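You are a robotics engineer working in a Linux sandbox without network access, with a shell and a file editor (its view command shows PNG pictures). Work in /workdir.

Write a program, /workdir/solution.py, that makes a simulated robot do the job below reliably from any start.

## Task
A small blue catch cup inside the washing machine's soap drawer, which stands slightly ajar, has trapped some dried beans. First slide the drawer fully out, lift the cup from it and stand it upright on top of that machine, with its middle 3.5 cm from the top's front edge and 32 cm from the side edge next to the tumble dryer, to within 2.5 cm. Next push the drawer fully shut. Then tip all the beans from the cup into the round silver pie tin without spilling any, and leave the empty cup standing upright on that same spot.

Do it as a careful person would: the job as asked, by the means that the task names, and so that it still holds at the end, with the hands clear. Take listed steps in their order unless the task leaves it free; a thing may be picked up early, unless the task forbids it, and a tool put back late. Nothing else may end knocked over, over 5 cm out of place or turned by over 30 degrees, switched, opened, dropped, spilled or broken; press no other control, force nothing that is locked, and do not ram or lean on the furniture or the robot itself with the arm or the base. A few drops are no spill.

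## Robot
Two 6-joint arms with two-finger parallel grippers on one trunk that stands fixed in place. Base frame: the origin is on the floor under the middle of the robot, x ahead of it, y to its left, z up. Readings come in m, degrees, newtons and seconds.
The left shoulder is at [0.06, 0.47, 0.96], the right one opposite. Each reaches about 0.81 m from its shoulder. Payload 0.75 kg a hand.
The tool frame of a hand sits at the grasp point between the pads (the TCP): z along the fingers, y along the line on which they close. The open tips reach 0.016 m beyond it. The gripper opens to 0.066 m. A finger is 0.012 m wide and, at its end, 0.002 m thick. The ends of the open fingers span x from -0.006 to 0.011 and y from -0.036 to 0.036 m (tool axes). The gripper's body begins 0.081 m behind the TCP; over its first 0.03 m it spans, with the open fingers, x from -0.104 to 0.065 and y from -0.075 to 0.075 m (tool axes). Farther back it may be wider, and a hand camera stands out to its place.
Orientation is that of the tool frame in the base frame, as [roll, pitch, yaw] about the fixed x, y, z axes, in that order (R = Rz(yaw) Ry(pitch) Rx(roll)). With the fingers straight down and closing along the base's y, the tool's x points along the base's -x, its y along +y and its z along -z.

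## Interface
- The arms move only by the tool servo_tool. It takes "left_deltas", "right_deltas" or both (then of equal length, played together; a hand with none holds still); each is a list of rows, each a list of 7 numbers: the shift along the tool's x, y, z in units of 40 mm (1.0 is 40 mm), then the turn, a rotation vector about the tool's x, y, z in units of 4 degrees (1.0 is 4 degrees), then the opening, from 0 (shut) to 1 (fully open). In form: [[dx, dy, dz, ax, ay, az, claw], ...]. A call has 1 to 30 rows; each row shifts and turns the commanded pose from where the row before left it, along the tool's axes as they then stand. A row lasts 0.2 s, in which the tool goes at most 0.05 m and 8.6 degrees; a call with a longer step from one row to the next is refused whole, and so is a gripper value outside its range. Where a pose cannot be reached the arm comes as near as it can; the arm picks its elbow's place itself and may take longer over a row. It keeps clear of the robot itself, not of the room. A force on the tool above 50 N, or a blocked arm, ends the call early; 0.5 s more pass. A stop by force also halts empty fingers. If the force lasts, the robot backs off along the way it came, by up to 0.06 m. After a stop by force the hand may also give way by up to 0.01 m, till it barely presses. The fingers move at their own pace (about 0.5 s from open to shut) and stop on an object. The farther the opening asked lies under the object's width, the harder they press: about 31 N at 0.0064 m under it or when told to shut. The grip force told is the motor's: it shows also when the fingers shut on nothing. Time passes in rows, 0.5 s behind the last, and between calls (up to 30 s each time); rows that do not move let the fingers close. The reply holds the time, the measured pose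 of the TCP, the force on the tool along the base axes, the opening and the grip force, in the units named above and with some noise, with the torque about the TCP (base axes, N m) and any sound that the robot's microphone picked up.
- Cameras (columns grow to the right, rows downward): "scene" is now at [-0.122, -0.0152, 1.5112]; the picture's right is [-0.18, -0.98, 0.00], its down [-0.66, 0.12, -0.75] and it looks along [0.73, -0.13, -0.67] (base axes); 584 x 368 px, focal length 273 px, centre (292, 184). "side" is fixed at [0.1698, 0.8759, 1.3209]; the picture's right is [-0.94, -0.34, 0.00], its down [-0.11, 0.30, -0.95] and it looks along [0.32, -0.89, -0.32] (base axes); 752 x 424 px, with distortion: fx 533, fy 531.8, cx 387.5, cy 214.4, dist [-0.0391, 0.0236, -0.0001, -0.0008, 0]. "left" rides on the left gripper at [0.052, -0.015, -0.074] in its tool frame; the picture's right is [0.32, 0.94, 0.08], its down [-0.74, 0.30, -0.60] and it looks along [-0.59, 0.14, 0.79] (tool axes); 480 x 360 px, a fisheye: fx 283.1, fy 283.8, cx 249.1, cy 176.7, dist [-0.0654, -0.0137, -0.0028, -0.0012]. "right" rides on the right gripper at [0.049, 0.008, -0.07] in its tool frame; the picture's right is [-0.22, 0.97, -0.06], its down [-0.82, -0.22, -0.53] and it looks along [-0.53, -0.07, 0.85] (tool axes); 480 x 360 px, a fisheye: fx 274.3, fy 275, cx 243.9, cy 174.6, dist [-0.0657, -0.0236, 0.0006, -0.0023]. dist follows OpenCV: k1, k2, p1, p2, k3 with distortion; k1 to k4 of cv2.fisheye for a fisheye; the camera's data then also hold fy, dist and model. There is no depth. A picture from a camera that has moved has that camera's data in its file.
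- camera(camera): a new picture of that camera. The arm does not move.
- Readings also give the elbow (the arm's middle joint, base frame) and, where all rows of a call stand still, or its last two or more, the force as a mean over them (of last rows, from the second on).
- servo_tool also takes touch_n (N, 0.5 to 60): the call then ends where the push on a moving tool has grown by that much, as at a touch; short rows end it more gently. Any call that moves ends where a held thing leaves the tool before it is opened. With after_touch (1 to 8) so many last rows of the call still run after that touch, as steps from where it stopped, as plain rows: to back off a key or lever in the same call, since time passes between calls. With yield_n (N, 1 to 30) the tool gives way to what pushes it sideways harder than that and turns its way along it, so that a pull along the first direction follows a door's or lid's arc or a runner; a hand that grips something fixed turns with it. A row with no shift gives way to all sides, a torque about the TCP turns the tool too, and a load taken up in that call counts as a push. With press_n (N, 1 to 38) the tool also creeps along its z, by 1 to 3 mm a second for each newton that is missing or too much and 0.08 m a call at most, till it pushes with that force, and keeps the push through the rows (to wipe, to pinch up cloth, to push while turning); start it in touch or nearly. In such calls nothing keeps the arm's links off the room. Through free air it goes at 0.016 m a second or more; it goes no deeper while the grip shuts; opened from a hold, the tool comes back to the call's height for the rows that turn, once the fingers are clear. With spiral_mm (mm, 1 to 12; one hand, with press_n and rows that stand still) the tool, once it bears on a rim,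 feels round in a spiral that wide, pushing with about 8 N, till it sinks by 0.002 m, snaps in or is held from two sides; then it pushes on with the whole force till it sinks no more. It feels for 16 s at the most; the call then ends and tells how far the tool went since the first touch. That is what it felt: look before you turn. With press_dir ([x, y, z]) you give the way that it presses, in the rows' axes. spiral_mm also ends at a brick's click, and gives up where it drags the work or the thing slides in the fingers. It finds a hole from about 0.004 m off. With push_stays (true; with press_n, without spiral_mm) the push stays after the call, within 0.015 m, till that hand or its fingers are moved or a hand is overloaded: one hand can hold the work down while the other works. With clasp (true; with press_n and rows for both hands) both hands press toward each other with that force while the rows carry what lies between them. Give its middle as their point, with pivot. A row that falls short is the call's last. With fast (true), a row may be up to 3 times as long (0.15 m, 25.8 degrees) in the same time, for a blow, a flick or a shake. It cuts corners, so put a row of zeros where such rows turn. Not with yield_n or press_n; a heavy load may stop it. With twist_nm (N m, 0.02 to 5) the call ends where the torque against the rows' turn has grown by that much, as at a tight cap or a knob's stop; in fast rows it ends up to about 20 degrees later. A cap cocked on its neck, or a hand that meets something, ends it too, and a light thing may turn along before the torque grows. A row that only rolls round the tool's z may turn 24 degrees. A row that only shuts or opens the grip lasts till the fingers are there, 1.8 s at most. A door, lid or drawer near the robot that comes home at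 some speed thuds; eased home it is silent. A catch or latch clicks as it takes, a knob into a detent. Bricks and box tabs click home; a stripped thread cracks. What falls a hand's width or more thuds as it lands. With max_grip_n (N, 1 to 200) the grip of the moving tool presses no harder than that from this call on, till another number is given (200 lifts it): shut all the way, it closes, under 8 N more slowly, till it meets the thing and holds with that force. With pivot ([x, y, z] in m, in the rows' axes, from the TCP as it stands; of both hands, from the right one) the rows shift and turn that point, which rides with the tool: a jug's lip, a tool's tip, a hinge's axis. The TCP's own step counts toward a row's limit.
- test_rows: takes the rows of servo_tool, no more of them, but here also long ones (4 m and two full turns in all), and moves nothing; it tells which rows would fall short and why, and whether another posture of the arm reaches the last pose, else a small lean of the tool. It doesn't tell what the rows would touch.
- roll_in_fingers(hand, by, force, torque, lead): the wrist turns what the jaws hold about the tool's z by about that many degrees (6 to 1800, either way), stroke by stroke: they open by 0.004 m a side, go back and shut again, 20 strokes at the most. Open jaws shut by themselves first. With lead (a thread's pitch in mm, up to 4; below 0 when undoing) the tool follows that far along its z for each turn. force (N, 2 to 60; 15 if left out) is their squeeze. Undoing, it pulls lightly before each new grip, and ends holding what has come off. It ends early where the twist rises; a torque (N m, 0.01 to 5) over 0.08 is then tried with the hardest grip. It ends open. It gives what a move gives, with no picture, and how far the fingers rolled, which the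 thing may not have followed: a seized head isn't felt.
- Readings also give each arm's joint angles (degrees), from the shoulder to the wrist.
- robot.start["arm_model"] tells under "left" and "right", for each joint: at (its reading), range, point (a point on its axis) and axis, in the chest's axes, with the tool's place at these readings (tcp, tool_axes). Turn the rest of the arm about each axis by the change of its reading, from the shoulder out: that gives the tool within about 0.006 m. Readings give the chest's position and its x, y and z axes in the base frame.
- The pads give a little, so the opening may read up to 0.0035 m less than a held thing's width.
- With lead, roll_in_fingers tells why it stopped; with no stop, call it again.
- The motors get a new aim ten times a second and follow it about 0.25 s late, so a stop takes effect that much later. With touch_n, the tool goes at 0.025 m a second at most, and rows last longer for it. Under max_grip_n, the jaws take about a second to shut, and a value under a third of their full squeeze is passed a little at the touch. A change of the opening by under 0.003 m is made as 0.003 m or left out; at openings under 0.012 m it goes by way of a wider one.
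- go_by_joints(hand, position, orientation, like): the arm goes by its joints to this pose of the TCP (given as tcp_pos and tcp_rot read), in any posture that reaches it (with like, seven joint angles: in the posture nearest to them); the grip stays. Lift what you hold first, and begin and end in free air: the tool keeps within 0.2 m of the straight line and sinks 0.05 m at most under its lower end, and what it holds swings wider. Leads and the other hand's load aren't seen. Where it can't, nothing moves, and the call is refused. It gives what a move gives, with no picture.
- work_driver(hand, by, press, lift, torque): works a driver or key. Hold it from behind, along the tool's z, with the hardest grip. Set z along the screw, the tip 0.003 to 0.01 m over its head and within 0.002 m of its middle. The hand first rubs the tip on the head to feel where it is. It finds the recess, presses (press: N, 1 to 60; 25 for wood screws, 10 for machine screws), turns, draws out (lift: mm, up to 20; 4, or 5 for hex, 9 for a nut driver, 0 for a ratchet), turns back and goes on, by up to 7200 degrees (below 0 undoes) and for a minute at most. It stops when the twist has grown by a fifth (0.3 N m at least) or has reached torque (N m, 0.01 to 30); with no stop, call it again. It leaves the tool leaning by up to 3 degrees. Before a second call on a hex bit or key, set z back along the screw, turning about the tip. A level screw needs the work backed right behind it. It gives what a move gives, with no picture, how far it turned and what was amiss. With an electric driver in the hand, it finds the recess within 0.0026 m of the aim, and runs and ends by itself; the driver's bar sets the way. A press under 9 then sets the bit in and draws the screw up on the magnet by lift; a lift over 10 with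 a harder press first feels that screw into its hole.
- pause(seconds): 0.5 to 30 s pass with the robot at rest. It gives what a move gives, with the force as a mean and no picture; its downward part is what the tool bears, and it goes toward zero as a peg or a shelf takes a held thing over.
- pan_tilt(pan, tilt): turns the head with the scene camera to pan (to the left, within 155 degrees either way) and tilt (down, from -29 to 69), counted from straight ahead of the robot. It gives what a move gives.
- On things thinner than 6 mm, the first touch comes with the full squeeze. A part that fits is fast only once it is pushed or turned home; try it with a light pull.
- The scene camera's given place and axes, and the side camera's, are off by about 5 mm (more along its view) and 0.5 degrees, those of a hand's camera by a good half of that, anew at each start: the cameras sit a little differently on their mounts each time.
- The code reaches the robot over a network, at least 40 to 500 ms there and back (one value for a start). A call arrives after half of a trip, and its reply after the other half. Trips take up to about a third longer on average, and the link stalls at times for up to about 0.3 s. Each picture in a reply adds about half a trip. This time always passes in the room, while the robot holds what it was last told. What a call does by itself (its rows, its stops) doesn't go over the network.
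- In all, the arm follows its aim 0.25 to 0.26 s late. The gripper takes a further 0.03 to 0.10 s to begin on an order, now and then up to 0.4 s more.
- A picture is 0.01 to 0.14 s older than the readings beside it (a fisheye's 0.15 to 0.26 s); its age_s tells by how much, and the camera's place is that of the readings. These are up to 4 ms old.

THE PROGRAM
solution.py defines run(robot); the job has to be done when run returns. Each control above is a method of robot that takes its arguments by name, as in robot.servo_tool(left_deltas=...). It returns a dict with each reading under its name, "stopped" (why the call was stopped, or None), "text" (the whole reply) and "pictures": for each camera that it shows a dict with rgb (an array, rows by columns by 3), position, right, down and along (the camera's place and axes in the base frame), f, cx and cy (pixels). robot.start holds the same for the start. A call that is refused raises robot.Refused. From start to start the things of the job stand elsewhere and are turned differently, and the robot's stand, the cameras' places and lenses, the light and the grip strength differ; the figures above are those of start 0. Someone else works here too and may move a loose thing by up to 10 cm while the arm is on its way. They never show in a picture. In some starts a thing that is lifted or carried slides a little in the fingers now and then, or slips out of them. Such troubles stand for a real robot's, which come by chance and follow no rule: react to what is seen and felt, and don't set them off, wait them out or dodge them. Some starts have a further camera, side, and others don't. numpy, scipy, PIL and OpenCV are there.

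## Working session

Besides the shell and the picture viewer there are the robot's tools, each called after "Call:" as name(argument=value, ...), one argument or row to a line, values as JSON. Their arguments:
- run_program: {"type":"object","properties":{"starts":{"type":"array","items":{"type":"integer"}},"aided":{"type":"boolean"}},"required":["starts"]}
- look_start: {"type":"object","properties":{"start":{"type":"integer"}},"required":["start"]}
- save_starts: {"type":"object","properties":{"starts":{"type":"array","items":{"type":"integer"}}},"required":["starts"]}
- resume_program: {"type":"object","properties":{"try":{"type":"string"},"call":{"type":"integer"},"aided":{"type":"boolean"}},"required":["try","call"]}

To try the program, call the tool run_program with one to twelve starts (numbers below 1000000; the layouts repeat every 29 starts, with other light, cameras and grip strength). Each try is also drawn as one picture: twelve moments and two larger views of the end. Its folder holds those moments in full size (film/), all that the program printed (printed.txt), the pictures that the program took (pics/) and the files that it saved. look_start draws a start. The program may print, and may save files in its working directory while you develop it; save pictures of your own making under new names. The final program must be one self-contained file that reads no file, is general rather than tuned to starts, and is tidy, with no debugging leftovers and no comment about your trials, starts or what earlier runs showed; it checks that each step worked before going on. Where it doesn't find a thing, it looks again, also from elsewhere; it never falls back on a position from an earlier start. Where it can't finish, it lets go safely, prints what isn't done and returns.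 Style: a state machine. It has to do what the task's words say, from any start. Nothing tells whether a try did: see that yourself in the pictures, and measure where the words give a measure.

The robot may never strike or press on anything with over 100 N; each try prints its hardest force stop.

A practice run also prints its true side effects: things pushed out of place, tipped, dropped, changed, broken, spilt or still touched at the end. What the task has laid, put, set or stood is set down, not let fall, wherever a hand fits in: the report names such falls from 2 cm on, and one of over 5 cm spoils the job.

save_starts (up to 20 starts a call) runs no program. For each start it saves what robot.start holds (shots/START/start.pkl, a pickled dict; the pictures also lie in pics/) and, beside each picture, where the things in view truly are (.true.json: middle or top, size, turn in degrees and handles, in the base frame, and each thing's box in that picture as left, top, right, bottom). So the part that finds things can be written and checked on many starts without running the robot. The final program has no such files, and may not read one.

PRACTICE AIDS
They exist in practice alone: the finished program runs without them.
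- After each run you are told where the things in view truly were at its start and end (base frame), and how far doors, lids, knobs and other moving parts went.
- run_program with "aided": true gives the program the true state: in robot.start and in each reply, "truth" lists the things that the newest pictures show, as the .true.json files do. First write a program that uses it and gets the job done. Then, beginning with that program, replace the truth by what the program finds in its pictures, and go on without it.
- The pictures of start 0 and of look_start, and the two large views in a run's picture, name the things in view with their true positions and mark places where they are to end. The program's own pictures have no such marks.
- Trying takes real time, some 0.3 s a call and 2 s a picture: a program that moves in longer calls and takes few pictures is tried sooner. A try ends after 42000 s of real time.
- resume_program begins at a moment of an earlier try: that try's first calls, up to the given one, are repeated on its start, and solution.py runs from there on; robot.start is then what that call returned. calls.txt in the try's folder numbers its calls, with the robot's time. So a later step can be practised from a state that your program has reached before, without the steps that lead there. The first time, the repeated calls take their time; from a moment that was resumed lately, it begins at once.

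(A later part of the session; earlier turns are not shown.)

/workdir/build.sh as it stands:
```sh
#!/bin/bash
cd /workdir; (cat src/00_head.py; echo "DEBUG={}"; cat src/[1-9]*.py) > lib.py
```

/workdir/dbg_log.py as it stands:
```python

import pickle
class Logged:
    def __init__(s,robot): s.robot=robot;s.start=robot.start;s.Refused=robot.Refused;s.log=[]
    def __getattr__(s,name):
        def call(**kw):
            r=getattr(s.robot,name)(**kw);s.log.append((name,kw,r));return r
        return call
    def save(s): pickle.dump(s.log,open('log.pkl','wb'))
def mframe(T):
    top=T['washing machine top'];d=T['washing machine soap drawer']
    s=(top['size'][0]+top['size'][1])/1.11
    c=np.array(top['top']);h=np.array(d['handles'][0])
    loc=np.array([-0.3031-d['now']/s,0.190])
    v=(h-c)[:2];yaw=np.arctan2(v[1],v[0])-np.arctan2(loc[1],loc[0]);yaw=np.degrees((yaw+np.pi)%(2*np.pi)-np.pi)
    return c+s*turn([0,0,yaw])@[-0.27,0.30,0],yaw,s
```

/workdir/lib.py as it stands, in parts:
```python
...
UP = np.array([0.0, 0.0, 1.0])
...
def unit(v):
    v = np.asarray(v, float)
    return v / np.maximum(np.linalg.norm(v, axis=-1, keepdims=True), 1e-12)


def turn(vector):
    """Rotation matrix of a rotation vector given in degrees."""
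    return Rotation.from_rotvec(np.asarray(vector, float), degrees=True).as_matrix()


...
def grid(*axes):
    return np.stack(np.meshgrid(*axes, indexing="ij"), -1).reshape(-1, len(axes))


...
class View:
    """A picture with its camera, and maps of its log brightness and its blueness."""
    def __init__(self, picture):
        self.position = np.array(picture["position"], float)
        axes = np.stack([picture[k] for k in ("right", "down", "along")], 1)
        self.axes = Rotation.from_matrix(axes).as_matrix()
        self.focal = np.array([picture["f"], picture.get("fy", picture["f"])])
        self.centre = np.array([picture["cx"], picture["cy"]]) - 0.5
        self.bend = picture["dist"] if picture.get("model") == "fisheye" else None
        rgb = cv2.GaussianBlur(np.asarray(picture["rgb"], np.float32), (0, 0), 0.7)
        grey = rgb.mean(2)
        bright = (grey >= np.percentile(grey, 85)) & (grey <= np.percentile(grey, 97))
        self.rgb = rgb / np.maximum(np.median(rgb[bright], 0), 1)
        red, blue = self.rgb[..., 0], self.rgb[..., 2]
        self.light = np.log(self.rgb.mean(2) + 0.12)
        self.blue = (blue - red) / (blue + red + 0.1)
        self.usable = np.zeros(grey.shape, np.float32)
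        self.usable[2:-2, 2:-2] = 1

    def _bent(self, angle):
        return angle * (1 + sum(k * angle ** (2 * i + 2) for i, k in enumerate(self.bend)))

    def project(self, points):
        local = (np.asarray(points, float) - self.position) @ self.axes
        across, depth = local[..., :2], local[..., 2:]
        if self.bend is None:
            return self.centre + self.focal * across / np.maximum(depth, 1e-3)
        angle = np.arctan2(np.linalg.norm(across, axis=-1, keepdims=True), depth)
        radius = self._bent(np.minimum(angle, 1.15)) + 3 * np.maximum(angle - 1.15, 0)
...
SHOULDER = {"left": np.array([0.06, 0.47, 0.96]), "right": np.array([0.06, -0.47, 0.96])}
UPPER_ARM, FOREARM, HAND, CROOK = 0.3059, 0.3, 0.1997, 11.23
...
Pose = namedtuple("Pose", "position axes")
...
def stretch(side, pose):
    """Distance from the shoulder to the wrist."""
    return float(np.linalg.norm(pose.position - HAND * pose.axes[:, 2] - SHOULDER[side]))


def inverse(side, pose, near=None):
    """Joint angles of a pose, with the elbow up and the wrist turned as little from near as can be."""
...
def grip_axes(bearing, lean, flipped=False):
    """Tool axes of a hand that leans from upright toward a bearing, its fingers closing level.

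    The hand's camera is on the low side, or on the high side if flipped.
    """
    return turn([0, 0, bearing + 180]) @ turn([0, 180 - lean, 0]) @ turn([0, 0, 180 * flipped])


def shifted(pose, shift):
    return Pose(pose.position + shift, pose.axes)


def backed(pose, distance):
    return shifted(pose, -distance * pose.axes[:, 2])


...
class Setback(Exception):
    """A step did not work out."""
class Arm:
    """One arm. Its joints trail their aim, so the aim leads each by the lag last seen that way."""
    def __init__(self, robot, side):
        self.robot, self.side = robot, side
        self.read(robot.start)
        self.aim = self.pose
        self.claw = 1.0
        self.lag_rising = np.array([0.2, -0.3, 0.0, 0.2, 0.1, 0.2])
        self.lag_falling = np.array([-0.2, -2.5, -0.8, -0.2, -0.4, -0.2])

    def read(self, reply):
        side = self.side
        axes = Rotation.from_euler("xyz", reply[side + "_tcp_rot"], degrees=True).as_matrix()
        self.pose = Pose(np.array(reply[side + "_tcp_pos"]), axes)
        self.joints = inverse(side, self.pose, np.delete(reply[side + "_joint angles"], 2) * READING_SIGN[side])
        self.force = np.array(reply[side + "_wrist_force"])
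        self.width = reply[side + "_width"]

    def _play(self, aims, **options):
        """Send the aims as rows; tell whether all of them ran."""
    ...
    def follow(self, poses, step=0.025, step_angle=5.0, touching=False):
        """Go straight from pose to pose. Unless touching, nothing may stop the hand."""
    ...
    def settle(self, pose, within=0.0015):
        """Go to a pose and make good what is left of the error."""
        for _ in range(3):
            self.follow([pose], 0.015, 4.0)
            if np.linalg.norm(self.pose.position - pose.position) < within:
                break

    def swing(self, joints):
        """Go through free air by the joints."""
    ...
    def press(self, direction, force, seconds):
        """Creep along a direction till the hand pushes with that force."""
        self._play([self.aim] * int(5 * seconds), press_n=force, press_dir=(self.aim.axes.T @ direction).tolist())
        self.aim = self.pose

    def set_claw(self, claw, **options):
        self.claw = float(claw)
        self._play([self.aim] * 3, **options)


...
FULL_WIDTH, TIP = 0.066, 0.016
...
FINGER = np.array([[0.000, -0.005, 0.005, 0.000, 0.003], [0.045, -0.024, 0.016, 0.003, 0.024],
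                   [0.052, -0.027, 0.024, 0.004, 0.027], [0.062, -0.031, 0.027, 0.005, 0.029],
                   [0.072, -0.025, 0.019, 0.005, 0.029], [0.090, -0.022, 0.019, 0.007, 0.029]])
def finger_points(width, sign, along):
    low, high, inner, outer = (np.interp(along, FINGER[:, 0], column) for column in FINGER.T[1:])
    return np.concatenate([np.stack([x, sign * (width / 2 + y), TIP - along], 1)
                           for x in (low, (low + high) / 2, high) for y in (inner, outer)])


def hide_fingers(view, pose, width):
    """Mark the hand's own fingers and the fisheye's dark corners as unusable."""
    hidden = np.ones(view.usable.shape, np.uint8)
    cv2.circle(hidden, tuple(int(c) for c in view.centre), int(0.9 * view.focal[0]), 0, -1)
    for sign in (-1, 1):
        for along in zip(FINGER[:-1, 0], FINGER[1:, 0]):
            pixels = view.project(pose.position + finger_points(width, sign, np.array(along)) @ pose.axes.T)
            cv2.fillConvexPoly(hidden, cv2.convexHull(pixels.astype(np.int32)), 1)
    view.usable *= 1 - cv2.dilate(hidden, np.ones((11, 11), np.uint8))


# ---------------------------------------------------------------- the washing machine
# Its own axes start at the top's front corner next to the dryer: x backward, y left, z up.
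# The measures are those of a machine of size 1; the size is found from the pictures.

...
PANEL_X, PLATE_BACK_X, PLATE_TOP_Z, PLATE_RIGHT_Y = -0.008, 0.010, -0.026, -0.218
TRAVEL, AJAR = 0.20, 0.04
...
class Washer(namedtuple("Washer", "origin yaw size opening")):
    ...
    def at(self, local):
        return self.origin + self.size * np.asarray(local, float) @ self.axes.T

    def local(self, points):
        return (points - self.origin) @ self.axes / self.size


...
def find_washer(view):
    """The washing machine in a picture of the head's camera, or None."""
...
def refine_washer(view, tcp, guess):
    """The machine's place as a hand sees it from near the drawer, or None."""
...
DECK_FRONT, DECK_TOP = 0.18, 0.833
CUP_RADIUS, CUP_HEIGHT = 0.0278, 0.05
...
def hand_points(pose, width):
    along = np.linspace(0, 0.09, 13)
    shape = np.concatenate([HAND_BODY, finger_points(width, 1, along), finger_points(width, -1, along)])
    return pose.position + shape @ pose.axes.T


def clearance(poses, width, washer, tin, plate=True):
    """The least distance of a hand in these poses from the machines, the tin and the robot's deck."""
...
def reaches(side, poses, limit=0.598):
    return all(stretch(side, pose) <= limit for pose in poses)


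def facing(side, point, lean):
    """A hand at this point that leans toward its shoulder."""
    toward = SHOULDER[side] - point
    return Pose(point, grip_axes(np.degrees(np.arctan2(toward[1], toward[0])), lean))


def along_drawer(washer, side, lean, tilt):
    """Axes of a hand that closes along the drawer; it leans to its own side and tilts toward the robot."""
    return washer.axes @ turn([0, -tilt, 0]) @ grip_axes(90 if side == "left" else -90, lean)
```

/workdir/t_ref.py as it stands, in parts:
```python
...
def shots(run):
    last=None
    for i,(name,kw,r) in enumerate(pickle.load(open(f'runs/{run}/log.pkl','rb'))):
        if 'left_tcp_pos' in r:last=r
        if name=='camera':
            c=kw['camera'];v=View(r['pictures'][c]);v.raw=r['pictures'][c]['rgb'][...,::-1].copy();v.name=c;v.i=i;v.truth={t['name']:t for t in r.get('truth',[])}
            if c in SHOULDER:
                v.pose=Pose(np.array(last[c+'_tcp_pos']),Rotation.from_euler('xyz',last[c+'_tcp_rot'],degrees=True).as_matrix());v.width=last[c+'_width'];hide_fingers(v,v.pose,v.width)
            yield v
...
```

Call:
run_program(
  starts=[1],
  aided=true,
)

```text
start 1: the program ran to its end; ended at 68 s after 39 calls; force stops 0; side effects: none; picture: runs/010_start1/film.png
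truly, at the start (base frame, m): washing machine soap drawer middle [0.529, 0.142, 0.782], slid to 0.0409 (shut 0.0, open 0.204); humidity cup middle [0.555, 0.185, 0.779], turned 176.0 degrees; washing machine top top [0.758, -0.064, 0.864], turned -94.0 degrees; pie tin middle [0.684, 0.144, 0.883], turned 163.0 degrees; tumble dryer start button middle [0.478, 0.349, 0.773], slid to -0.0 (shut 0.0, open 0.002); washing machine start button middle [0.454, -0.304, 0.773], slid to -0.0 (shut 0.0, open 0.002)
truly, at the end (base frame, m): washing machine soap drawer middle [0.569, 0.139, 0.782], slid to -0.0 (shut 0.0, open 0.204); humidity cup middle [0.599, 0.182, 0.779], turned 176.0 degrees; washing machine top top [0.758, -0.064, 0.864], turned -94.0 degrees; pie tin middle [0.684, 0.144, 0.883], turned 163.0 degrees; tumble dryer start button middle [0.478, 0.349, 0.773], slid to -0.0 (shut 0.0, open 0.002); washing machine program dial middle [0.464, -0.039, 0.789], turned to -0.0 degrees (shut 0.0, open 315.0); washing machine power button middle [0.461, -0.197, 0.773], slid to -0.0 (shut 0.0, open 0.002); linen napkin middle [0.72, 0.512, 0.865], its own corners [[0.892, 0.659, 0.865], [0.583, 0.682, 0.865], [0.554, 0.373, 0.865], [0.862, 0.35, 0.868]], 100% lying open; tumble dryer program dial middle [0.487, 0.615, 0.789], turned to -0.0 degrees (shut 0.0, open 315.0)
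truly, parts that move: washing machine soap drawer slides from 0 (shut) to 204 (open) mm: 40.9 at the start, -0 to 204.4 on the way, -0 at the end; tumble dryer start button slides from 0 (shut) to 2 (open) mm: -0 at the start, -0 to -0 on the way, -0 at the end; washing machine start button slides from 0 (shut) to 2 (open) mm: -0 at the start, -0 to -0 on the way, -0 at the end; tumble dryer program dial turns from 0 (shut) to 315 (open) degrees: -0 at the start, -0 to -0 on the way, -0 at the end; washing machine program dial turns from 0 (shut) to 315 (open) degrees: -0 at the start, -0 to -0 on the way, -0 at the end; washing machine power button slides from 0 (shut) to 2 (open) mm: -0 at the start, -0 to -0 on the way, -0 at the end; washing machine door turns from 0 (shut) to 130 (open) degrees: 0 at the start, 0 to 0 on the way, 0 at the end
shut loc [-0.0408 -0.0613 -0.0322] aim-pos [ 1. -3.  2.] F [-3.1  1.2  5.5] w 0.0282
pulled loc [-0.1711 -0.0617 -0.0277] aim-pos [-3. -5.  8.] F [11.6 -7.1 -1.5] w 0.0249
(0.1783, 0.204, [0.419, 0.194, 0.779])
press loc [-0.1795 -0.0614 -0.0276] aim-pos [0. 0. 0.] F [12.3 -6.2  0.8] w 0.0249
(0.1869, 0.204, [0.41, 0.195, 0.779]) t: 29.9
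left_tcp_pos: [0.3159, 0.2105, 0.8358]
left_tcp_rot: [171.1, 0.4, 86.7]
left_wrist_force: [12.3, -6.2, 0.8]
left_mean force: [11.87, -7.42, 0.96]
left_wrist_torque: [0.3, 0.41, 0.06]
left_width: 0.0249
left_finger_force: 9.1
left_joint angles: [48.8, 12.6, 0.0, 120.9, -9.5, 40.3, -37.7]
left_elbow: [0.1419, 0.3772, 1.24]
right_tcp_pos: [0.2843, -0.4701, 1.1559]
right_tcp_rot: [179.9, -0.9, -179.9]
right_wrist_force: [10.1, 0.1, 8.0]
right_mean force: [10.61, -0.82, 8.04]
right_wrist_torque: [-0.01, -0.32, -0.01]
right_width: 0.066
right_finger_force: 0.1
right_joint angles: [-0.1, -21.
still loc [-0.1795 -0.0614 -0.0276] aim-pos [0. 0. 0.] F [11.8 -6.6  0.8] w 0.0249
press loc [-0.1965 -0.0614 -0.0277] aim-pos [0. 0. 0.] F [ 17.8 -10.1  -2.3] w 0.0249
(0.2044, 0.204, [0.393, 0.196, 0.779])
open loc [-0.1965 -0.0615 -0.0276] aim-pos [ 0.  0. -1.] F [-3.9  4.5 -1.2] w 0.0499
up loc [-0.201  -0.0661  0.0597] aim-pos [ 8. -2.  6.] F [  2.   -0.3 -10.2] w 0.0499
[-0.0049 -0.0044  0.0092] (0.2044, 0.204, [0.393, 0.196, 0.779])
pre loc [-0.2441 -0.0997 -0.039 ] aim-pos [ 7.  3. -9.] F [-1.4 -0.6  6.7] w 0.0
(0.2044, 0.204, [0.393, 0.196, 0.779])
pushed loc [-0.0366 -0.0901 -0.0526] aim-pos [10.  7. -8.] F [-9.9  4.2  8. ] w 0.0
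(0.0276, 0.204, [0.572, 0.184, 0.779])
press loc [-0.024  -0.0898 -0.0533] aim-pos [0. 0. 0.] F [-10.7   6.    7.7] w 0.0
(0.0141, 0.204, [0.585, 0.183, 0.779]) t: 61.2
left_tcp_pos: [0.4726, 0.1708, 0.8095]
left_tcp_rot: [-179.7, 39.7, 156.1]
left_wrist_force: [-10.7, 6.0, 7.7]
left_mean force: [-11.26, 5.34, 7.37]
left_wrist_torque: [0.32, -0.22, 0.24]
left_width: 0.0
left_finger_force: 4.4
left_joint angles: [39.7, 28.5, 0.0, 112.1, -85.7, 9.7, 97.9]
left_elbow: [0.2099, 0.345, 1.195]
right_tcp_pos: [0.2842, -0.4701, 1.1559]
right_tcp_rot: [179.9, -0.9, -179.9]
right_wrist_force: [10.9, -0.8, 7.7]
right_mean force: [10.56, -0.53, 7.93]
right_wrist_torque: [-0.03, -0.34, 0.02]
right_width: 0.066
right_finger_force: 0.1
right_joint angles: [-0.1, -21
press loc [-0.0106 -0.0893 -0.0545] aim-pos [0. 0. 0.] F [-21.   11.3  15.1] w 0.0
(-0.0, 0.204, [0.599, 0.182, 0.779])
(-0.0, 0.204, [0.599, 0.182, 0.779])
```

```bash
cd /workdir
python - <<'E'
import pickle
L=pickle.load(open('runs/010_start1/log.pkl','rb'))
for n,kw,r in L:
    if 'press_n' in kw: print(kw['press_n'],r['t'],r['stopped'],[k for k in r if not k.startswith(('left_','right_'))],repr(r['text'][-330:]))
E
```

```text
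5 29.9 None ['stopped', 'text', 't', "left joints allow a turn about the tool's z of", 'chest position', 'chest axes', 'head pan, tilt', 'truth', 'pictures'] "th: 0.066\nright_finger_force: 0.1\nright_joint angles: [-0.1, -21.9, 0.0, 93.4, 0.1, 109.5, -0.2]\nright_elbow: [0.003, -0.4701, 1.261]\nleft joints allow a turn about the tool's z of: [130.0, -210.0]\nchest position: [-0.0, -0.0001, 0.9602]\nchest axes: [[1.0, 0.0, 0.0], [0.0, 1.0, 0.0], [0.0, 0.0, 1.0]]\nhead pan, tilt: [-8.1, 52.1]"
10 34.8 None ['stopped', 'text', 't', "left joints allow a turn about the tool's z of", 'chest position', 'chest axes', 'head pan, tilt', 'truth', 'pictures'] "\nright_finger_force: 0.0\nright_joint angles: [-0.1, -21.9, 0.0, 93.4, 0.1, 109.5, -0.2]\nright_elbow: [0.003, -0.4701, 1.261]\nleft joints allow a turn about the tool's z of: [140.0, -210.0]\nchest position: [0.0002, -0.0001, 0.9602]\nchest axes: [[1.0, 0.0, -0.0002], [0.0, 1.0, 0.0], [0.0002, 0.0, 1.0]]\nhead pan, tilt: [-8.1, 52.1]"
5 61.2 None ['stopped', 'text', 't', "left joints allow a turn about the tool's z of", 'chest position', 'chest axes', 'head pan, tilt', 'truth', 'pictures'] "\nright_finger_force: 0.1\nright_joint angles: [-0.1, -21.9, 0.0, 93.5, 0.1, 109.5, -0.2]\nright_elbow: [0.003, -0.4701, 1.261]\nleft joints allow a turn about the tool's z of: [280.0, -80.0]\nchest position: [-0.0001, -0.0001, 0.9602]\nchest axes: [[1.0, 0.0, 0.0001], [0.0, 1.0, 0.0], [-0.0001, 0.0, 1.0]]\nhead pan, tilt: [-8.1, 52.1]"
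12 64.6 None ['stopped', 'text', 't', "left joints allow a turn about the tool's z of", 'chest position', 'chest axes', 'head pan, tilt', 'heard', 'truth', 'pictures'] "ce: 0.0\nright_joint angles: [-0.1, -21.9, 0.0, 93.5, 0.1, 109.5, -0.2]\nright_elbow: [0.003, -0.4701, 1.261]\nleft joints allow a turn about the tool's z of: [260.0, -90.0]\nchest position: [-0.0006, 0.0004, 0.96]\nchest axes: [[1.0, 0.0, 0.0007], [0.0, 1.0, -0.0002], [-0.0007, 0.0002, 1.0]]\nhead pan, tilt: [-8.1, 52.1]\nheard: click"
```

```bash
cd /workdir
python - <<'E'
s=open('src/30_arm.py').read()
s=s.replace('''        self.aim = self.pose
        self.claw = 1.0
''','''        self.aim = self.pose
        self.claw = 1.0
''')
s=s.replace('''        self.robot, self.side = robot, side
        self.read(robot.start)''','''        self.robot, self.side = robot, side
        self.heard = ""
        self.read(robot.start)''')
s=s.replace('''        self.force = np.array(reply[side + "_wrist_force"])
        self.width = reply[side + "_width"]
''','''        self.elbow = np.array(reply[side + "_elbow"])
        self.width = reply[side + "_width"]
        self.heard += str(reply.get("heard", ""))
''')
s=s.replace('''        self._play([self.aim] * int(5 * seconds), press_n=force, press_dir=(self.aim.axes.T @ direction).tolist())
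        self.aim = self.pose
''','''        before = self.pose.position
        ran = self._play([self.aim] * int(5 * seconds), press_n=force, press_dir=(self.aim.axes.T @ direction).tolist())
        gone = float((self.pose.position - before) @ direction)
        if ran:
            self.aim = shifted(self.aim, direction * gone)
        return gone
''').replace('till the hand pushes with that force."""','till the hand pushes with that force; tell how far it went."""')
open('src/30_arm.py','w').write(s)
s=open('src/40_washer.py').read()
a=s.index('def hide_fingers');b=s.index('# ---------------------------------------------------------------- the washing')
s=s[:a]+'''def hide_fingers(view, pose, width):
    for sign, along in product((-1, 1), zip(FINGER[:-1, 0], FINGER[1:, 0])):
        view.hide(pose.position + finger_points(width, sign, np.array(along)) @ pose.axes.T, 5)


def hide_arm(view, arm):
    cube = grid(*[[-0.028, 0.028]] * 3)
    wrist = backed(arm.pose, HAND).position
    for points in (hand_points(arm.pose, arm.width), np.concatenate([wrist + cube, arm.elbow + cube]),
                   np.concatenate([arm.elbow + cube, SHOULDER[arm.side] + cube])):
        view.hide(points, 2)


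'''+s[b:]
open('src/40_washer.py','w').write(s)
s=open('src/10_vision.py').read()
s=s.replace('''        self.usable[2:-2, 2:-2] = 1
''','''        self.usable[2:-2, 2:-2] = 1
        if self.bend is not None:
            rows, columns = np.indices(grey.shape)
            self.usable[np.hypot(columns - self.centre[0], rows - self.centre[1]) > 0.88 * self.focal[0]] = 0

    def hide(self, points, margin):
        """Leave out the part of the picture that a body with these corners covers."""
        hull = cv2.convexHull(self.project(points).astype(np.int32))
        cv2.fillConvexPoly(self.usable, hull, 0)
        cv2.polylines(self.usable, [hull], True, 0, 2 * margin)
''')
open('src/10_vision.py','w').write(s)
E
cat > src/60_finders.py <<'E'
# ---------------------------------------------------------------- the cup and the tin

def cup_outline(eye, foot, size, count=14):
    """The outer lines of an upright cup as seen from the eye: its far rim, its two sides and its near foot.

    Each comes as its points and the outward directions there.
    """
    radius, height = size * CUP_RADIUS, size * CUP_HEIGHT
    toward = (eye - foot) * [1, 1, 0]
    near, across = unit(toward), np.cross(UP, unit(toward))
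    graze = np.arccos(min(radius / np.linalg.norm(toward), 0.98))

    def outward(angles):
        return np.cos(angles)[:, None] * near + np.sin(angles)[:, None] * across

    rim, base = outward(np.linspace(graze, 2 * np.pi - graze, 2 * count)), outward(np.linspace(-graze, graze, count))
    rises = np.linspace(0.1, 0.9, count // 2)[:, None] * height * UP
    sides = [(foot + radius * out + rises, out + 0 * rises) for out in (base[0], base[-1])]
    return [(foot + radius * rim + height * UP, unit(rim + UP)), *sides, (foot + radius * base, unit(base - UP))]


E
cat > src/70_job.py <<'E'
# ---------------------------------------------------------------- ways to take hold

SPOT_FROM_FRONT, SPOT_FROM_SIDE = 0.035, 0.32
SHELF = np.array([0.115, 0.0, DECK_TOP])
PINCH_WIDTH = 0.05
GRIP_HEIGHT = 0.037
POUR_LEAN = 65


def plate_pinch(washer, side, y, lean, tilt):
    """The open hand astride the drawer's front plate, one fingertip in the gap behind it."""
    axes = along_drawer(washer, side, lean, tilt)
    rearward = axes[:, 1] * np.sign(axes[:, 1] @ washer.axes[:, 0])
    edge = washer.at([PLATE_BACK_X - washer.opening, y, PLATE_TOP_Z])
    return Pose(edge + rearward * (0.009 - PINCH_WIDTH / 2), axes)


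def plate_push(washer, side, opening, lean):
    """The shut hand just touching the front of a drawer that is so far out."""
    toward = SHOULDER[side] - washer.at([0, -0.1, 0])
    slant = np.clip(np.degrees(np.arctan2(-toward[1], -toward[0])) - washer.yaw, -30, 30)
    axes = grip_axes(washer.yaw + 180 + slant, lean)
    pose = Pose(washer.at([0, -0.1, -0.06]) - TIP * axes[:, 2], axes)
    points = washer.local(hand_points(pose, 0))
    foremost = points[points[:, 2] < PLATE_TOP_Z, 0].max()
    return shifted(pose, washer.axes[:, 0] * washer.size * (PANEL_X - opening - foremost))


def pouring(side, washer, tin, short):
    """The poses of a hand that rolls the cup over above the tin, so far short of its middle."""
    toward = unit((SHOULDER[side] - tin) * [1, 1, 0])
    way = 1 if side == "left" else -1
    over = tin + toward * short - way * np.cross(UP, toward) * 0.025
    poses = []
    for roll, height in ((0, 0.095), (45, 0.088), (90, 0.088), (130, 0.083), (172, 0.083)):
        pose = facing(side, over + height * UP, POUR_LEAN)
        poses.append(Pose(pose.position, pose.axes @ turn([0, 0, way * roll])))
    return poses


# ---------------------------------------------------------------- the job

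class Job:
    """A state machine: each state does one step, checks it and names the next state."""

    def __init__(self, robot):
        self.robot = robot
        self.arms = {side: Arm(robot, side) for side in SHOULDER}
        self.washer = self.tin = self.cup = self.holder = None

    # ------------------------------------------------------------ looking

    def head_view(self):
        view = View(self.robot.camera(camera="scene")["pictures"]["scene"])
        for arm in self.arms.values():
            hide_arm(view, arm)
        return view

    def hand_view(self, arm):
        view = View(self.robot.camera(camera=arm.side)["pictures"][arm.side])
        hide_fingers(view, arm.pose, arm.width)
        return view

    @property
    def spot(self):
        return self.washer.origin + self.washer.axes @ [SPOT_FROM_FRONT + 0.003, -SPOT_FROM_SIDE, 0]

    def room(self, poses, width, plate=True):
        return clearance(poses, width, self.washer, self.tin, plate)

    # ------------------------------------------------------------ handling

    def park(self, arm):
        arm.swing(inverse(arm.side, Pose(SHOULDER[arm.side] + [0.22, 0, 0.2], grip_axes(180, 0))))

    def come_above(self, arm, pose):
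        """Swing the hand to a safe height over a pose."""
        rise = max(self.washer.origin[2] + 0.17 - pose.position[2], 0.03)
        high = shifted(pose, rise * UP)
        while not reaches(arm.side, [high], 0.585):
            high = shifted(high, 0.01 * unit((SHOULDER[arm.side] - pose.position) * [1, 1, 0]))
        if np.linalg.norm(high.position - arm.pose.position) > 0.02:
            arm.swing(inverse(arm.side, high))
        return high

    def take_cup(self, arm, grip):
        """Take the cup; grip gives the hand's pose for a place of the cup."""
        arm.set_claw(1)
        self.come_above(arm, backed(grip(self.cup), 0.1))
        last = 0.04 + 0.012 * np.linalg.norm(grip(self.cup).axes[:2, 2])
        for distance in (0.1, 0.065, last, last):
            arm.settle(backed(grip(self.cup), distance))
            self.cup = self.cup_from_hand(arm)
        arm.settle(backed(grip(self.cup), last - 0.004))
        arm.follow([grip(self.cup)], 0.006)
        arm.set_claw(0, max_grip_n=12)
        self.holder = arm
        self.check_hold()

    def check_hold(self):
        if abs(self.holder.width - 2 * CUP_RADIUS * self.washer.size) > 0.008:
            raise Setback("the cup is not between the fingers")

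    def carry(self, poses, step=0.02):
        self.holder.follow(poses, step, 4.0)
        self.check_hold()

    def stand_cup(self, foot, lean):
        arm = self.holder
        pose = facing(arm.side, foot + GRIP_HEIGHT * UP, lean)
        self.carry([shifted(pose, UP * (arm.pose.position[2] - pose.position[2])), shifted(pose, 0.02 * UP)])
        self.hand_view(arm)
        arm.settle(shifted(pose, 0.012 * UP))
        arm.follow([pose], 0.004, touching=True)
        for _ in range(4):
            gone = arm.press(-UP, 4, 1.2)
            print("down", round(gone, 4), round(arm.pose.position[2] - pose.position[2], 4))
            if gone < 0.0015:
                break
        arm.set_claw(1)
        self.holder, self.cup = None, foot
        away = shifted(backed(arm.pose, 0.06), 0.015 * UP)
        arm.follow([away], 0.008, touching=True)
        self.hand_view(arm)
        arm.follow([shifted(backed(away, 0.04), 0.06 * UP)], touching=True)
        self.park(arm)

    # ------------------------------------------------------------ states

    def survey(self):
        for arm in self.arms.values():
            self.park(arm)
        for pan, tilt in ((-8, 50), (-15, 44), (5, 46), (-30, 48), (20, 48)):
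            self.robot.pan_tilt(pan=pan, tilt=tilt)
            self.washer = find_washer(self.head_view())
            if self.washer is not None:
                self.look_for_tin()
                return "open_drawer"
        raise Setback("the washing machine is not in sight")

    def open_drawer(self):
        def merit(way):
            pose = plate_pinch(self.washer, *way)
            room = self.room([backed(pose, d) for d in (0, 0.02, 0.04, 0.08)], PINCH_WIDTH)
            return 1000 * min(room, 0.008) - 3 * (way[0] == "right") - 50 * abs(way[1] + 0.068) - 0.1 * way[2] - 0.05 * way[3]

        ways = [way for way in product(self.arms, (-0.06, -0.068, -0.076), (0, 15, 30), (22, 30, 38))
                if reaches(way[0], [backed(plate_pinch(self.washer, *way), d) for d in (0, 0.09)], 0.594)]
        if not ways:
            raise Setback("the drawer is out of reach")
        side, y, lean, tilt = way = max(ways, key=merit)
        print(way)
        arm, seen = self.arms[side], self.washer
        arm.set_claw(PINCH_WIDTH / FULL_WIDTH)
        self.come_above(arm, backed(plate_pinch(seen, *way), 0.1))
        for distance in (0.09, 0.04):
            arm.settle(backed(plate_pinch(seen, *way), distance))
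            seen = refine_washer(self.hand_view(arm), arm.pose.position, seen) or seen
        arm.settle(backed(plate_pinch(seen, *way), 0.03))
        arm.follow([plate_pinch(seen, *way)], 0.008)
        arm.set_claw(0, max_grip_n=12)
        if arm.width < 0.012:
            raise Setback("the fingers missed the drawer's front")
        pulls = [Pose(seen.at([-opening, y, PLATE_TOP_Z - 0.008]), along_drawer(seen, side, lean, 6))
                 for opening in (min(seen.opening + 0.06, TRAVEL - 0.01), TRAVEL - 0.005)]
        arm.follow(pulls, 0.01, 3.0, touching=True)
        for _ in range(5):
            gone = arm.press(-seen.axes[:, 0], 14, 1.2)
            print("pull", round(gone, 4), seen.local(arm.pose.position).round(4), arm.width)
            if gone < 0.001:
                break
        arm.follow([shifted(arm.pose, 0.001 * seen.axes[:, 0])], touching=True)
        self.washer = self.washer._replace(opening=TRAVEL)
        arm.set_claw(PINCH_WIDTH / FULL_WIDTH)
        arm.follow([backed(arm.pose, 0.04), backed(arm.pose, 0.16)], touching=True)
        self.park(arm)
        return "fetch_cup"

    def fetch_cup(self):
        self.look_for_cup()
        self.look_for_tin()
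        washer = self.washer
        in_drawer = self.cup[2] < min(washer.origin[2], DECK_TOP) - 0.04
        options = []
        for side in self.arms:
            for lean, tilt in product((0, 5, 10, 14), (0, 6, 12, 18)) if in_drawer else product((15, 30, 45, POUR_LEAN), [0]):
                def grip(foot, side=side, lean=lean, tilt=tilt):
                    pose = facing(side, foot + GRIP_HEIGHT * UP, lean)
                    return Pose(pose.position, along_drawer(washer, side, lean, tilt)) if in_drawer else pose

                way = [backed(grip(self.cup), d) for d in (0, 0.025, 0.05, 0.1)]
                for foot, detour in ((self.spot, 0), (SHELF, 3)):
                    if reaches(side, way + [facing(side, foot + rise * UP, lean) for rise in (GRIP_HEIGHT, 0.09)], 0.594):
                        merit = 1000 * min(self.room(way, FULL_WIDTH), 0.008) - detour - (0.1 if in_drawer else 0.01) * lean - 0.15 * tilt
                        options.append((merit, side, lean, tilt, grip, foot))
        if not options:
            raise Setback("the cup is out of reach")
        merit, side, lean, tilt, grip, foot = max(options, key=lambda option: option[0])
        print(side, lean, tilt, round(merit, 1), foot is SHELF)
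        arm = self.arms[side]
        self.take_cup(arm, grip)
        level = (max(DECK_TOP, washer.at([0, 0, PLATE_TOP_Z])[2]) + 0.03 if foot is SHELF
                 else max(DECK_TOP, washer.origin[2]) + 0.055) + GRIP_HEIGHT
        lifted = shifted(arm.pose, UP * (level - arm.pose.position[2]))
        if in_drawer:
            lifted = shifted(lifted, -washer.axes[:, 0] * 0.02)
        self.carry([lifted], 0.012)
        self.hand_view(arm)
        self.stand_cup(foot, lean)
        return "fetch_cup" if foot is SHELF else "shut_drawer"

    def shut_drawer(self):
        self.look_for_cup()
        washer = self.washer
        side = min(self.arms, key=lambda side: stretch(side, plate_push(washer, side, 0, 40)) + 0.05 * (side == "right"))
        arm = self.arms[side]
        first = max((plate_push(washer, side, washer.opening + 0.02, lean) for lean in (40, 30, 20, 10)),
                    key=lambda pose: min(self.room([pose], 0), 0.015))
        arm.set_claw(0, max_grip_n=12)
        self.come_above(arm, first)
        arm.follow([shifted(first, 0.06 * UP), first], 0.02)
        arm.heard = ""
        arm.follow([plate_push(washer, side, opening, 40) for opening in (washer.opening / 2, 0.008)], 0.012, 3.0, touching=True)
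        for _ in range(5):
            gone = arm.press(washer.axes[:, 0], 14, 1.2)
            print("push", side, round(gone, 4), (arm.pose.position - plate_push(washer, side, 0, 40).position).round(4), arm.heard)
            if gone < 0.001:
                break
        self.washer = washer._replace(opening=0)
        away = shifted(arm.pose, -0.06 * washer.axes[:, 0] + 0.02 * UP)
        arm.follow([away, shifted(away, 0.16 * UP)], touching=True)
        self.park(arm)
        return "pour"

    def pour(self):
        self.look_for_cup()
        self.look_for_tin()

        def shortfall(side):
            return next((short for short in np.arange(0.01, 0.07, 0.005)
                         if reaches(side, pouring(side, self.washer, self.tin, short))), np.inf)

        sides = [side for side in self.arms if reaches(side, [facing(side, self.cup + GRIP_HEIGHT * UP, POUR_LEAN)], 0.594)]
        side = min(sides, key=lambda side: (shortfall(side), side == "left"))
        print("pour", side, shortfall(side))
        arm = self.arms[side]
        self.take_cup(arm, lambda foot: facing(side, foot + GRIP_HEIGHT * UP, POUR_LEAN))
        self.carry([shifted(arm.pose, 0.06 * UP)], 0.012)
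        self.hand_view(arm)
        poses = pouring(side, self.washer, self.tin, min(shortfall(side), 0.07))
        self.carry(poses[:1])
        self.look_for_tin()
        poses = pouring(side, self.washer, self.tin, min(shortfall(side), 0.07))
        for pose in poses:
            self.carry([pose])
            self.hand_view(arm)
            self.head_view()
        self.carry(poses[-2::-1])
        self.stand_cup(self.spot, POUR_LEAN)
        self.look_for_cup()
        arm = self.arms["right"]
        peek = backed(facing("right", self.cup + GRIP_HEIGHT * UP, 25), 0.1)
        self.come_above(arm, peek)
        arm.follow([peek])
        self.hand_view(arm)
        self.park(arm)
        self.head_view()
        return None

    def run(self):
        state = "survey"
        while state:
            state = getattr(self, state)()


E
cat > aided.py <<'E'
class Aided(Job):
    def truth(s,name):
        for n,kw,r in s.robot.log[::-1]:
            for t in r.get('truth') or []:
                if t['name']==name: return np.array([*t['centre'][:2],t['foot_top_z'][0]])
    def look_for_tin(s): s.head_view();s.tin=s.truth('pie tin')
    def look_for_cup(s): s.head_view();s.cup=s.truth('humidity cup')
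    def cup_from_hand(s,arm): s.hand_view(arm);return s.truth('humidity cup')
def run(robot):
    robot=Logged(robot)
    try: Aided(robot).run()
    finally: robot.save()
E
./build.sh; cat lib.py dbg_log.py aided.py > solution.py; python -c "import solution"
```

```text
(no output)
```

Call:
run_program(
  starts=[1,10],
  aided=true,
)

```text
start 1: the program ran to its end; ended at 269 s after 156 calls; force stops 0; side effects: none; picture: runs/011_start1/film.png
truly, at the start (base frame, m): washing machine soap drawer middle [0.529, 0.142, 0.782], slid to 0.0409 (shut 0.0, open 0.204); humidity cup middle [0.555, 0.185, 0.779], turned 176.0 degrees; washing machine top top [0.758, -0.064, 0.864], turned -94.0 degrees; pie tin middle [0.684, 0.144, 0.883], turned 163.0 degrees; tumble dryer start button middle [0.478, 0.349, 0.773], slid to -0.0 (shut 0.0, open 0.002); washing machine start button middle [0.454, -0.304, 0.773], slid to -0.0 (shut 0.0, open 0.002)
truly, at the end (base frame, m): washing machine soap drawer middle [0.569, 0.139, 0.782], slid to -0.0 (shut 0.0, open 0.204); humidity cup middle [0.519, -0.065, 0.89], turned 150.0 degrees; washing machine top top [0.758, -0.064, 0.864], turned -94.0 degrees; pie tin middle [0.684, 0.144, 0.883], turned 163.0 degrees; tumble dryer program dial middle [0.487, 0.615, 0.789], turned to -0.0 degrees (shut 0.0, open 315.0); tumble dryer start button middle [0.478, 0.349, 0.773], slid to -0.0 (shut 0.0, open 0.002)
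truly, parts that move: washing machine soap drawer slides from 0 (shut) to 204 (open) mm: 40.9 at the start, -0 to 204.4 on the way, -0 at the end; tumble dryer start button slides from 0 (shut) to 2 (open) mm: -0 at the start, -0 to -0 on the way, -0 at the end; washing machine start button slides from 0 (shut) to 2 (open) mm: -0 at the start, -0 to -0 on the way, -0 at the end; tumble dryer program dial turns from 0 (shut) to 315 (open) degrees: -0 at the start, -0 to -0 on the way, -0 at the end; washing machine program dial turns from 0 (shut) to 315 (open) degrees: -0 at the start, -0 to -0 on the way, -0 at the end; washing machine power button slides from 0 (shut) to 2 (open) mm: -0 at the start, -0 to -0 on the way, -0 at the end; washing machine door turns from 0 (shut) to 130 (open) degrees: 0 at the start, 0 to 0 on the way, 0 at the end
('left', -0.068, 0, 22)
pull 0.0109 [-0.1985 -0.0678 -0.0256] 0.0249
pull 0.0001 [-0.1986 -0.0679 -0.0256] 0.0249
left 0 0 5.0 True
down 0.004 -0.0031
down 0.0 -0.0031
right 15 0 7.8 False
down 0.0008 -0.0034
push left 0.018 [ 0.0096 -0.0005 -0.0044] 
push left 0.0003 [ 0.0098 -0.0016 -0.0067] click
pour left 0.01
down 0.0004 -0.0012

start 10: the program ran to its end; ended at 180 s after 125 calls; force stops 0; side effects: none; picture: runs/011_start10/film.png
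truly, at the start (base frame, m): washing machine soap drawer middle [0.496, -0.05, 0.748], slid to 0.0391 (shut 0.0, open 0.195); humidity cup middle [0.523, -0.009, 0.744], turned 175.0 degrees; washing machine top top [0.711, -0.252, 0.826], turned -95.0 degrees; pie tin middle [0.643, -0.073, 0.845], turned -95.0 degrees; washing machine program dial middle [0.43, -0.221, 0.755], turned to -0.0 degrees (shut 0.0, open 315.0); washing machine power button middle [0.423, -0.372, 0.739], slid to -0.0 (shut 0.0, open 0.002); tumble dryer start button middle [0.453, 0.15, 0.739], slid to -0.0 (shut 0.0, open 0.002); washing machine start button middle [0.413, -0.474, 0.739], slid to -0.0 (shut 0.0, open 0.002); tumble dryer power button middle [0.463, 0.252, 0.739], slid to -0.0 (shut 0.0, open 0.002)
truly, at the end (base frame, m): washing machine soap drawer middle [0.535, -0.053, 0.748], slid to -0.0 (shut 0.0, open 0.195); humidity cup middle [0.487, -0.265, 0.851], turned 113.0 degrees; washing machine top top [0.711, -0.252, 0.826], turned -95.0 degrees; pie tin middle [0.643, -0.073, 0.845], turned -95.0 degrees; tumble dryer program dial middle [0.47, 0.404, 0.755], turned to -0.0 degrees (shut 0.0, open 315.0); washing machine power button middle [0.423, -0.372, 0.739], slid to -0.0 (shut 0.0, open 0.002)
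truly, parts that move: washing machine soap drawer slides from 0 (shut) to 195 (open) mm: 39.1 at the start, -0 to 195.5 on the way, -0 at the end; washing machine program dial turns from 0 (shut) to 315 (open) degrees: -0 at the start, -0 to -0 on the way, -0 at the end; washing machine power button slides from 0 (shut) to 2 (open) mm: -0 at the start, -0 to -0 on the way, -0 at the end; tumble dryer start button slides from 0 (shut) to 2 (open) mm: -0 at the start, -0 to -0 on the way, -0 at the end; washing machine start button slides from 0 (shut) to 2 (open) mm: -0 at the start, -0 to -0 on the way, -0 at the end; tumble dryer power button slides from 0 (shut) to 2 (open) mm: -0 at the start, -0 to -0 on the way, -0 at the end; tumble dryer program dial turns from 0 (shut) to 315 (open) degrees: -0 at the start, -0 to -0 on the way, -0 at the end; washing machine door turns from 0 (shut) to 130 (open) degrees: 0 at the start, 0 to 0 on the way, 0 at the end
('left', -0.068, 0, 22)
pull 0.0115 [-0.1988 -0.0683 -0.0285] 0.0233
pull 0.0001 [-0.1989 -0.0681 -0.0285] 0.0233
right 0 0 8.0 False
down 0.0147 -0.014
down 0.0009 -0.0149
push left 0.01 [-0.0027 -0.0072 -0.004 ] click
push left -0.0001 [-0.0029 -0.0082 -0.0051] click
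pour right 0.01
down 0.0069 -0.008
down 0.0009 -0.0089
```

View /workdir/runs/011_start1/film.png

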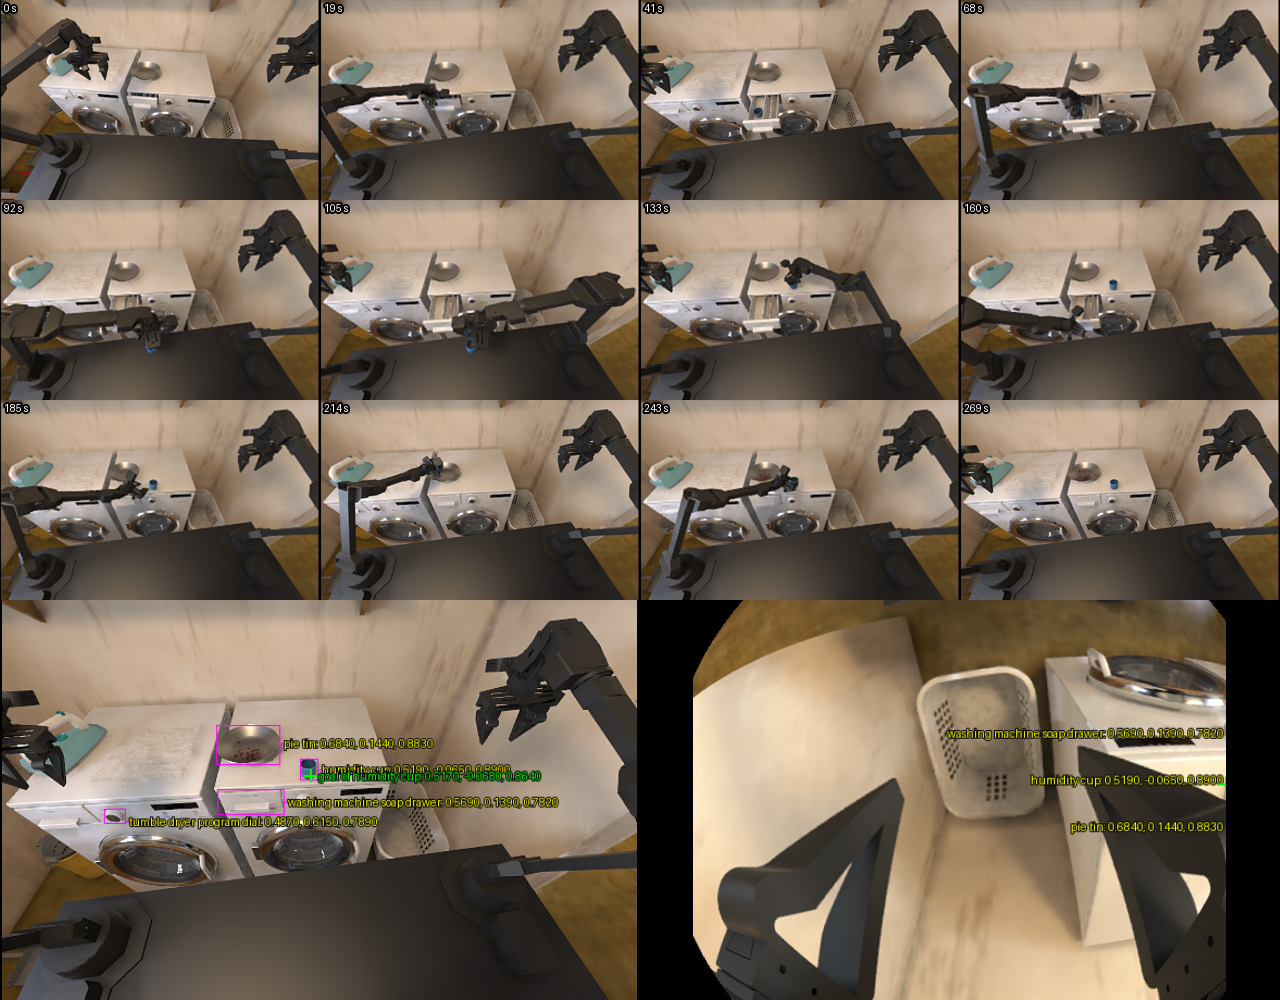

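```bash
cd /workdir
cat > logs.py <<'E'
import pickle,numpy as np
from lib import *
class A_:pass
def arm_of(side,r):
    a=A_();a.side=side;a.pose=Pose(np.array(r[side+'_tcp_pos']),Rotation.from_euler('xyz',r[side+'_tcp_rot'],degrees=True).as_matrix());a.width=r[side+'_width'];a.elbow=np.array(r[side+'_elbow']);return a
def views(run,cams=('scene','left','right')):
    L=pickle.load(open(f'runs/{run}/log.pkl','rb'));last=None;T={}
    for i,(n,kw,r) in enumerate(L):
        if 'left_tcp_pos' in r:last=r
        for t in r.get('truth') or []:T[t['name']]=t
        if n=='camera' and kw['camera'] in cams and last:
            c=kw['camera'];v=View(r['pictures'][c]);v.raw=r['pictures'][c]['rgb'];v.cam=c;v.i=i+1;v.T=dict(T);v.run=run
            v.arms={s:arm_of(s,last) for s in SHOULDER}
            if c=='scene':
                for a in v.arms.values():hide_arm(v,a)
            else:
                v.arm=v.arms[c];hide_fingers(v,v.arm.pose,v.arm.width)
            yield v
def foot(v,name):
    t=v.T.get(name);return None if t is None else np.array([*t['centre'][:2],t['foot_top_z'][0]])
def tile(ims,out,cols,size):
    ims=[cv2.resize(np.ascontiguousarray(i[...,::-1]),size,interpolation=cv2.INTER_AREA if i.shape[1]>size[0] else cv2.INTER_CUBIC) for i in ims]
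    while len(ims)%cols:ims.append(0*ims[0])
    cv2.imwrite(out,np.vstack([np.hstack(ims[i:i+cols]) for i in range(0,len(ims),cols)]))
def label(im,t):
    im=np.ascontiguousarray(im).copy();cv2.putText(im,t,(4,int(im.shape[1]/20)+4),0,im.shape[1]/600,(255,255,0),1+(im.shape[1]>400));return im
E
python - <<'E'
from logs import *
tile([label(v.raw,f'{v.i} {v.cam}') for v in views('011_start1',('left','right'))][2:],'v/a.png',6,(280,210))
E
```

```text
(no output)
```

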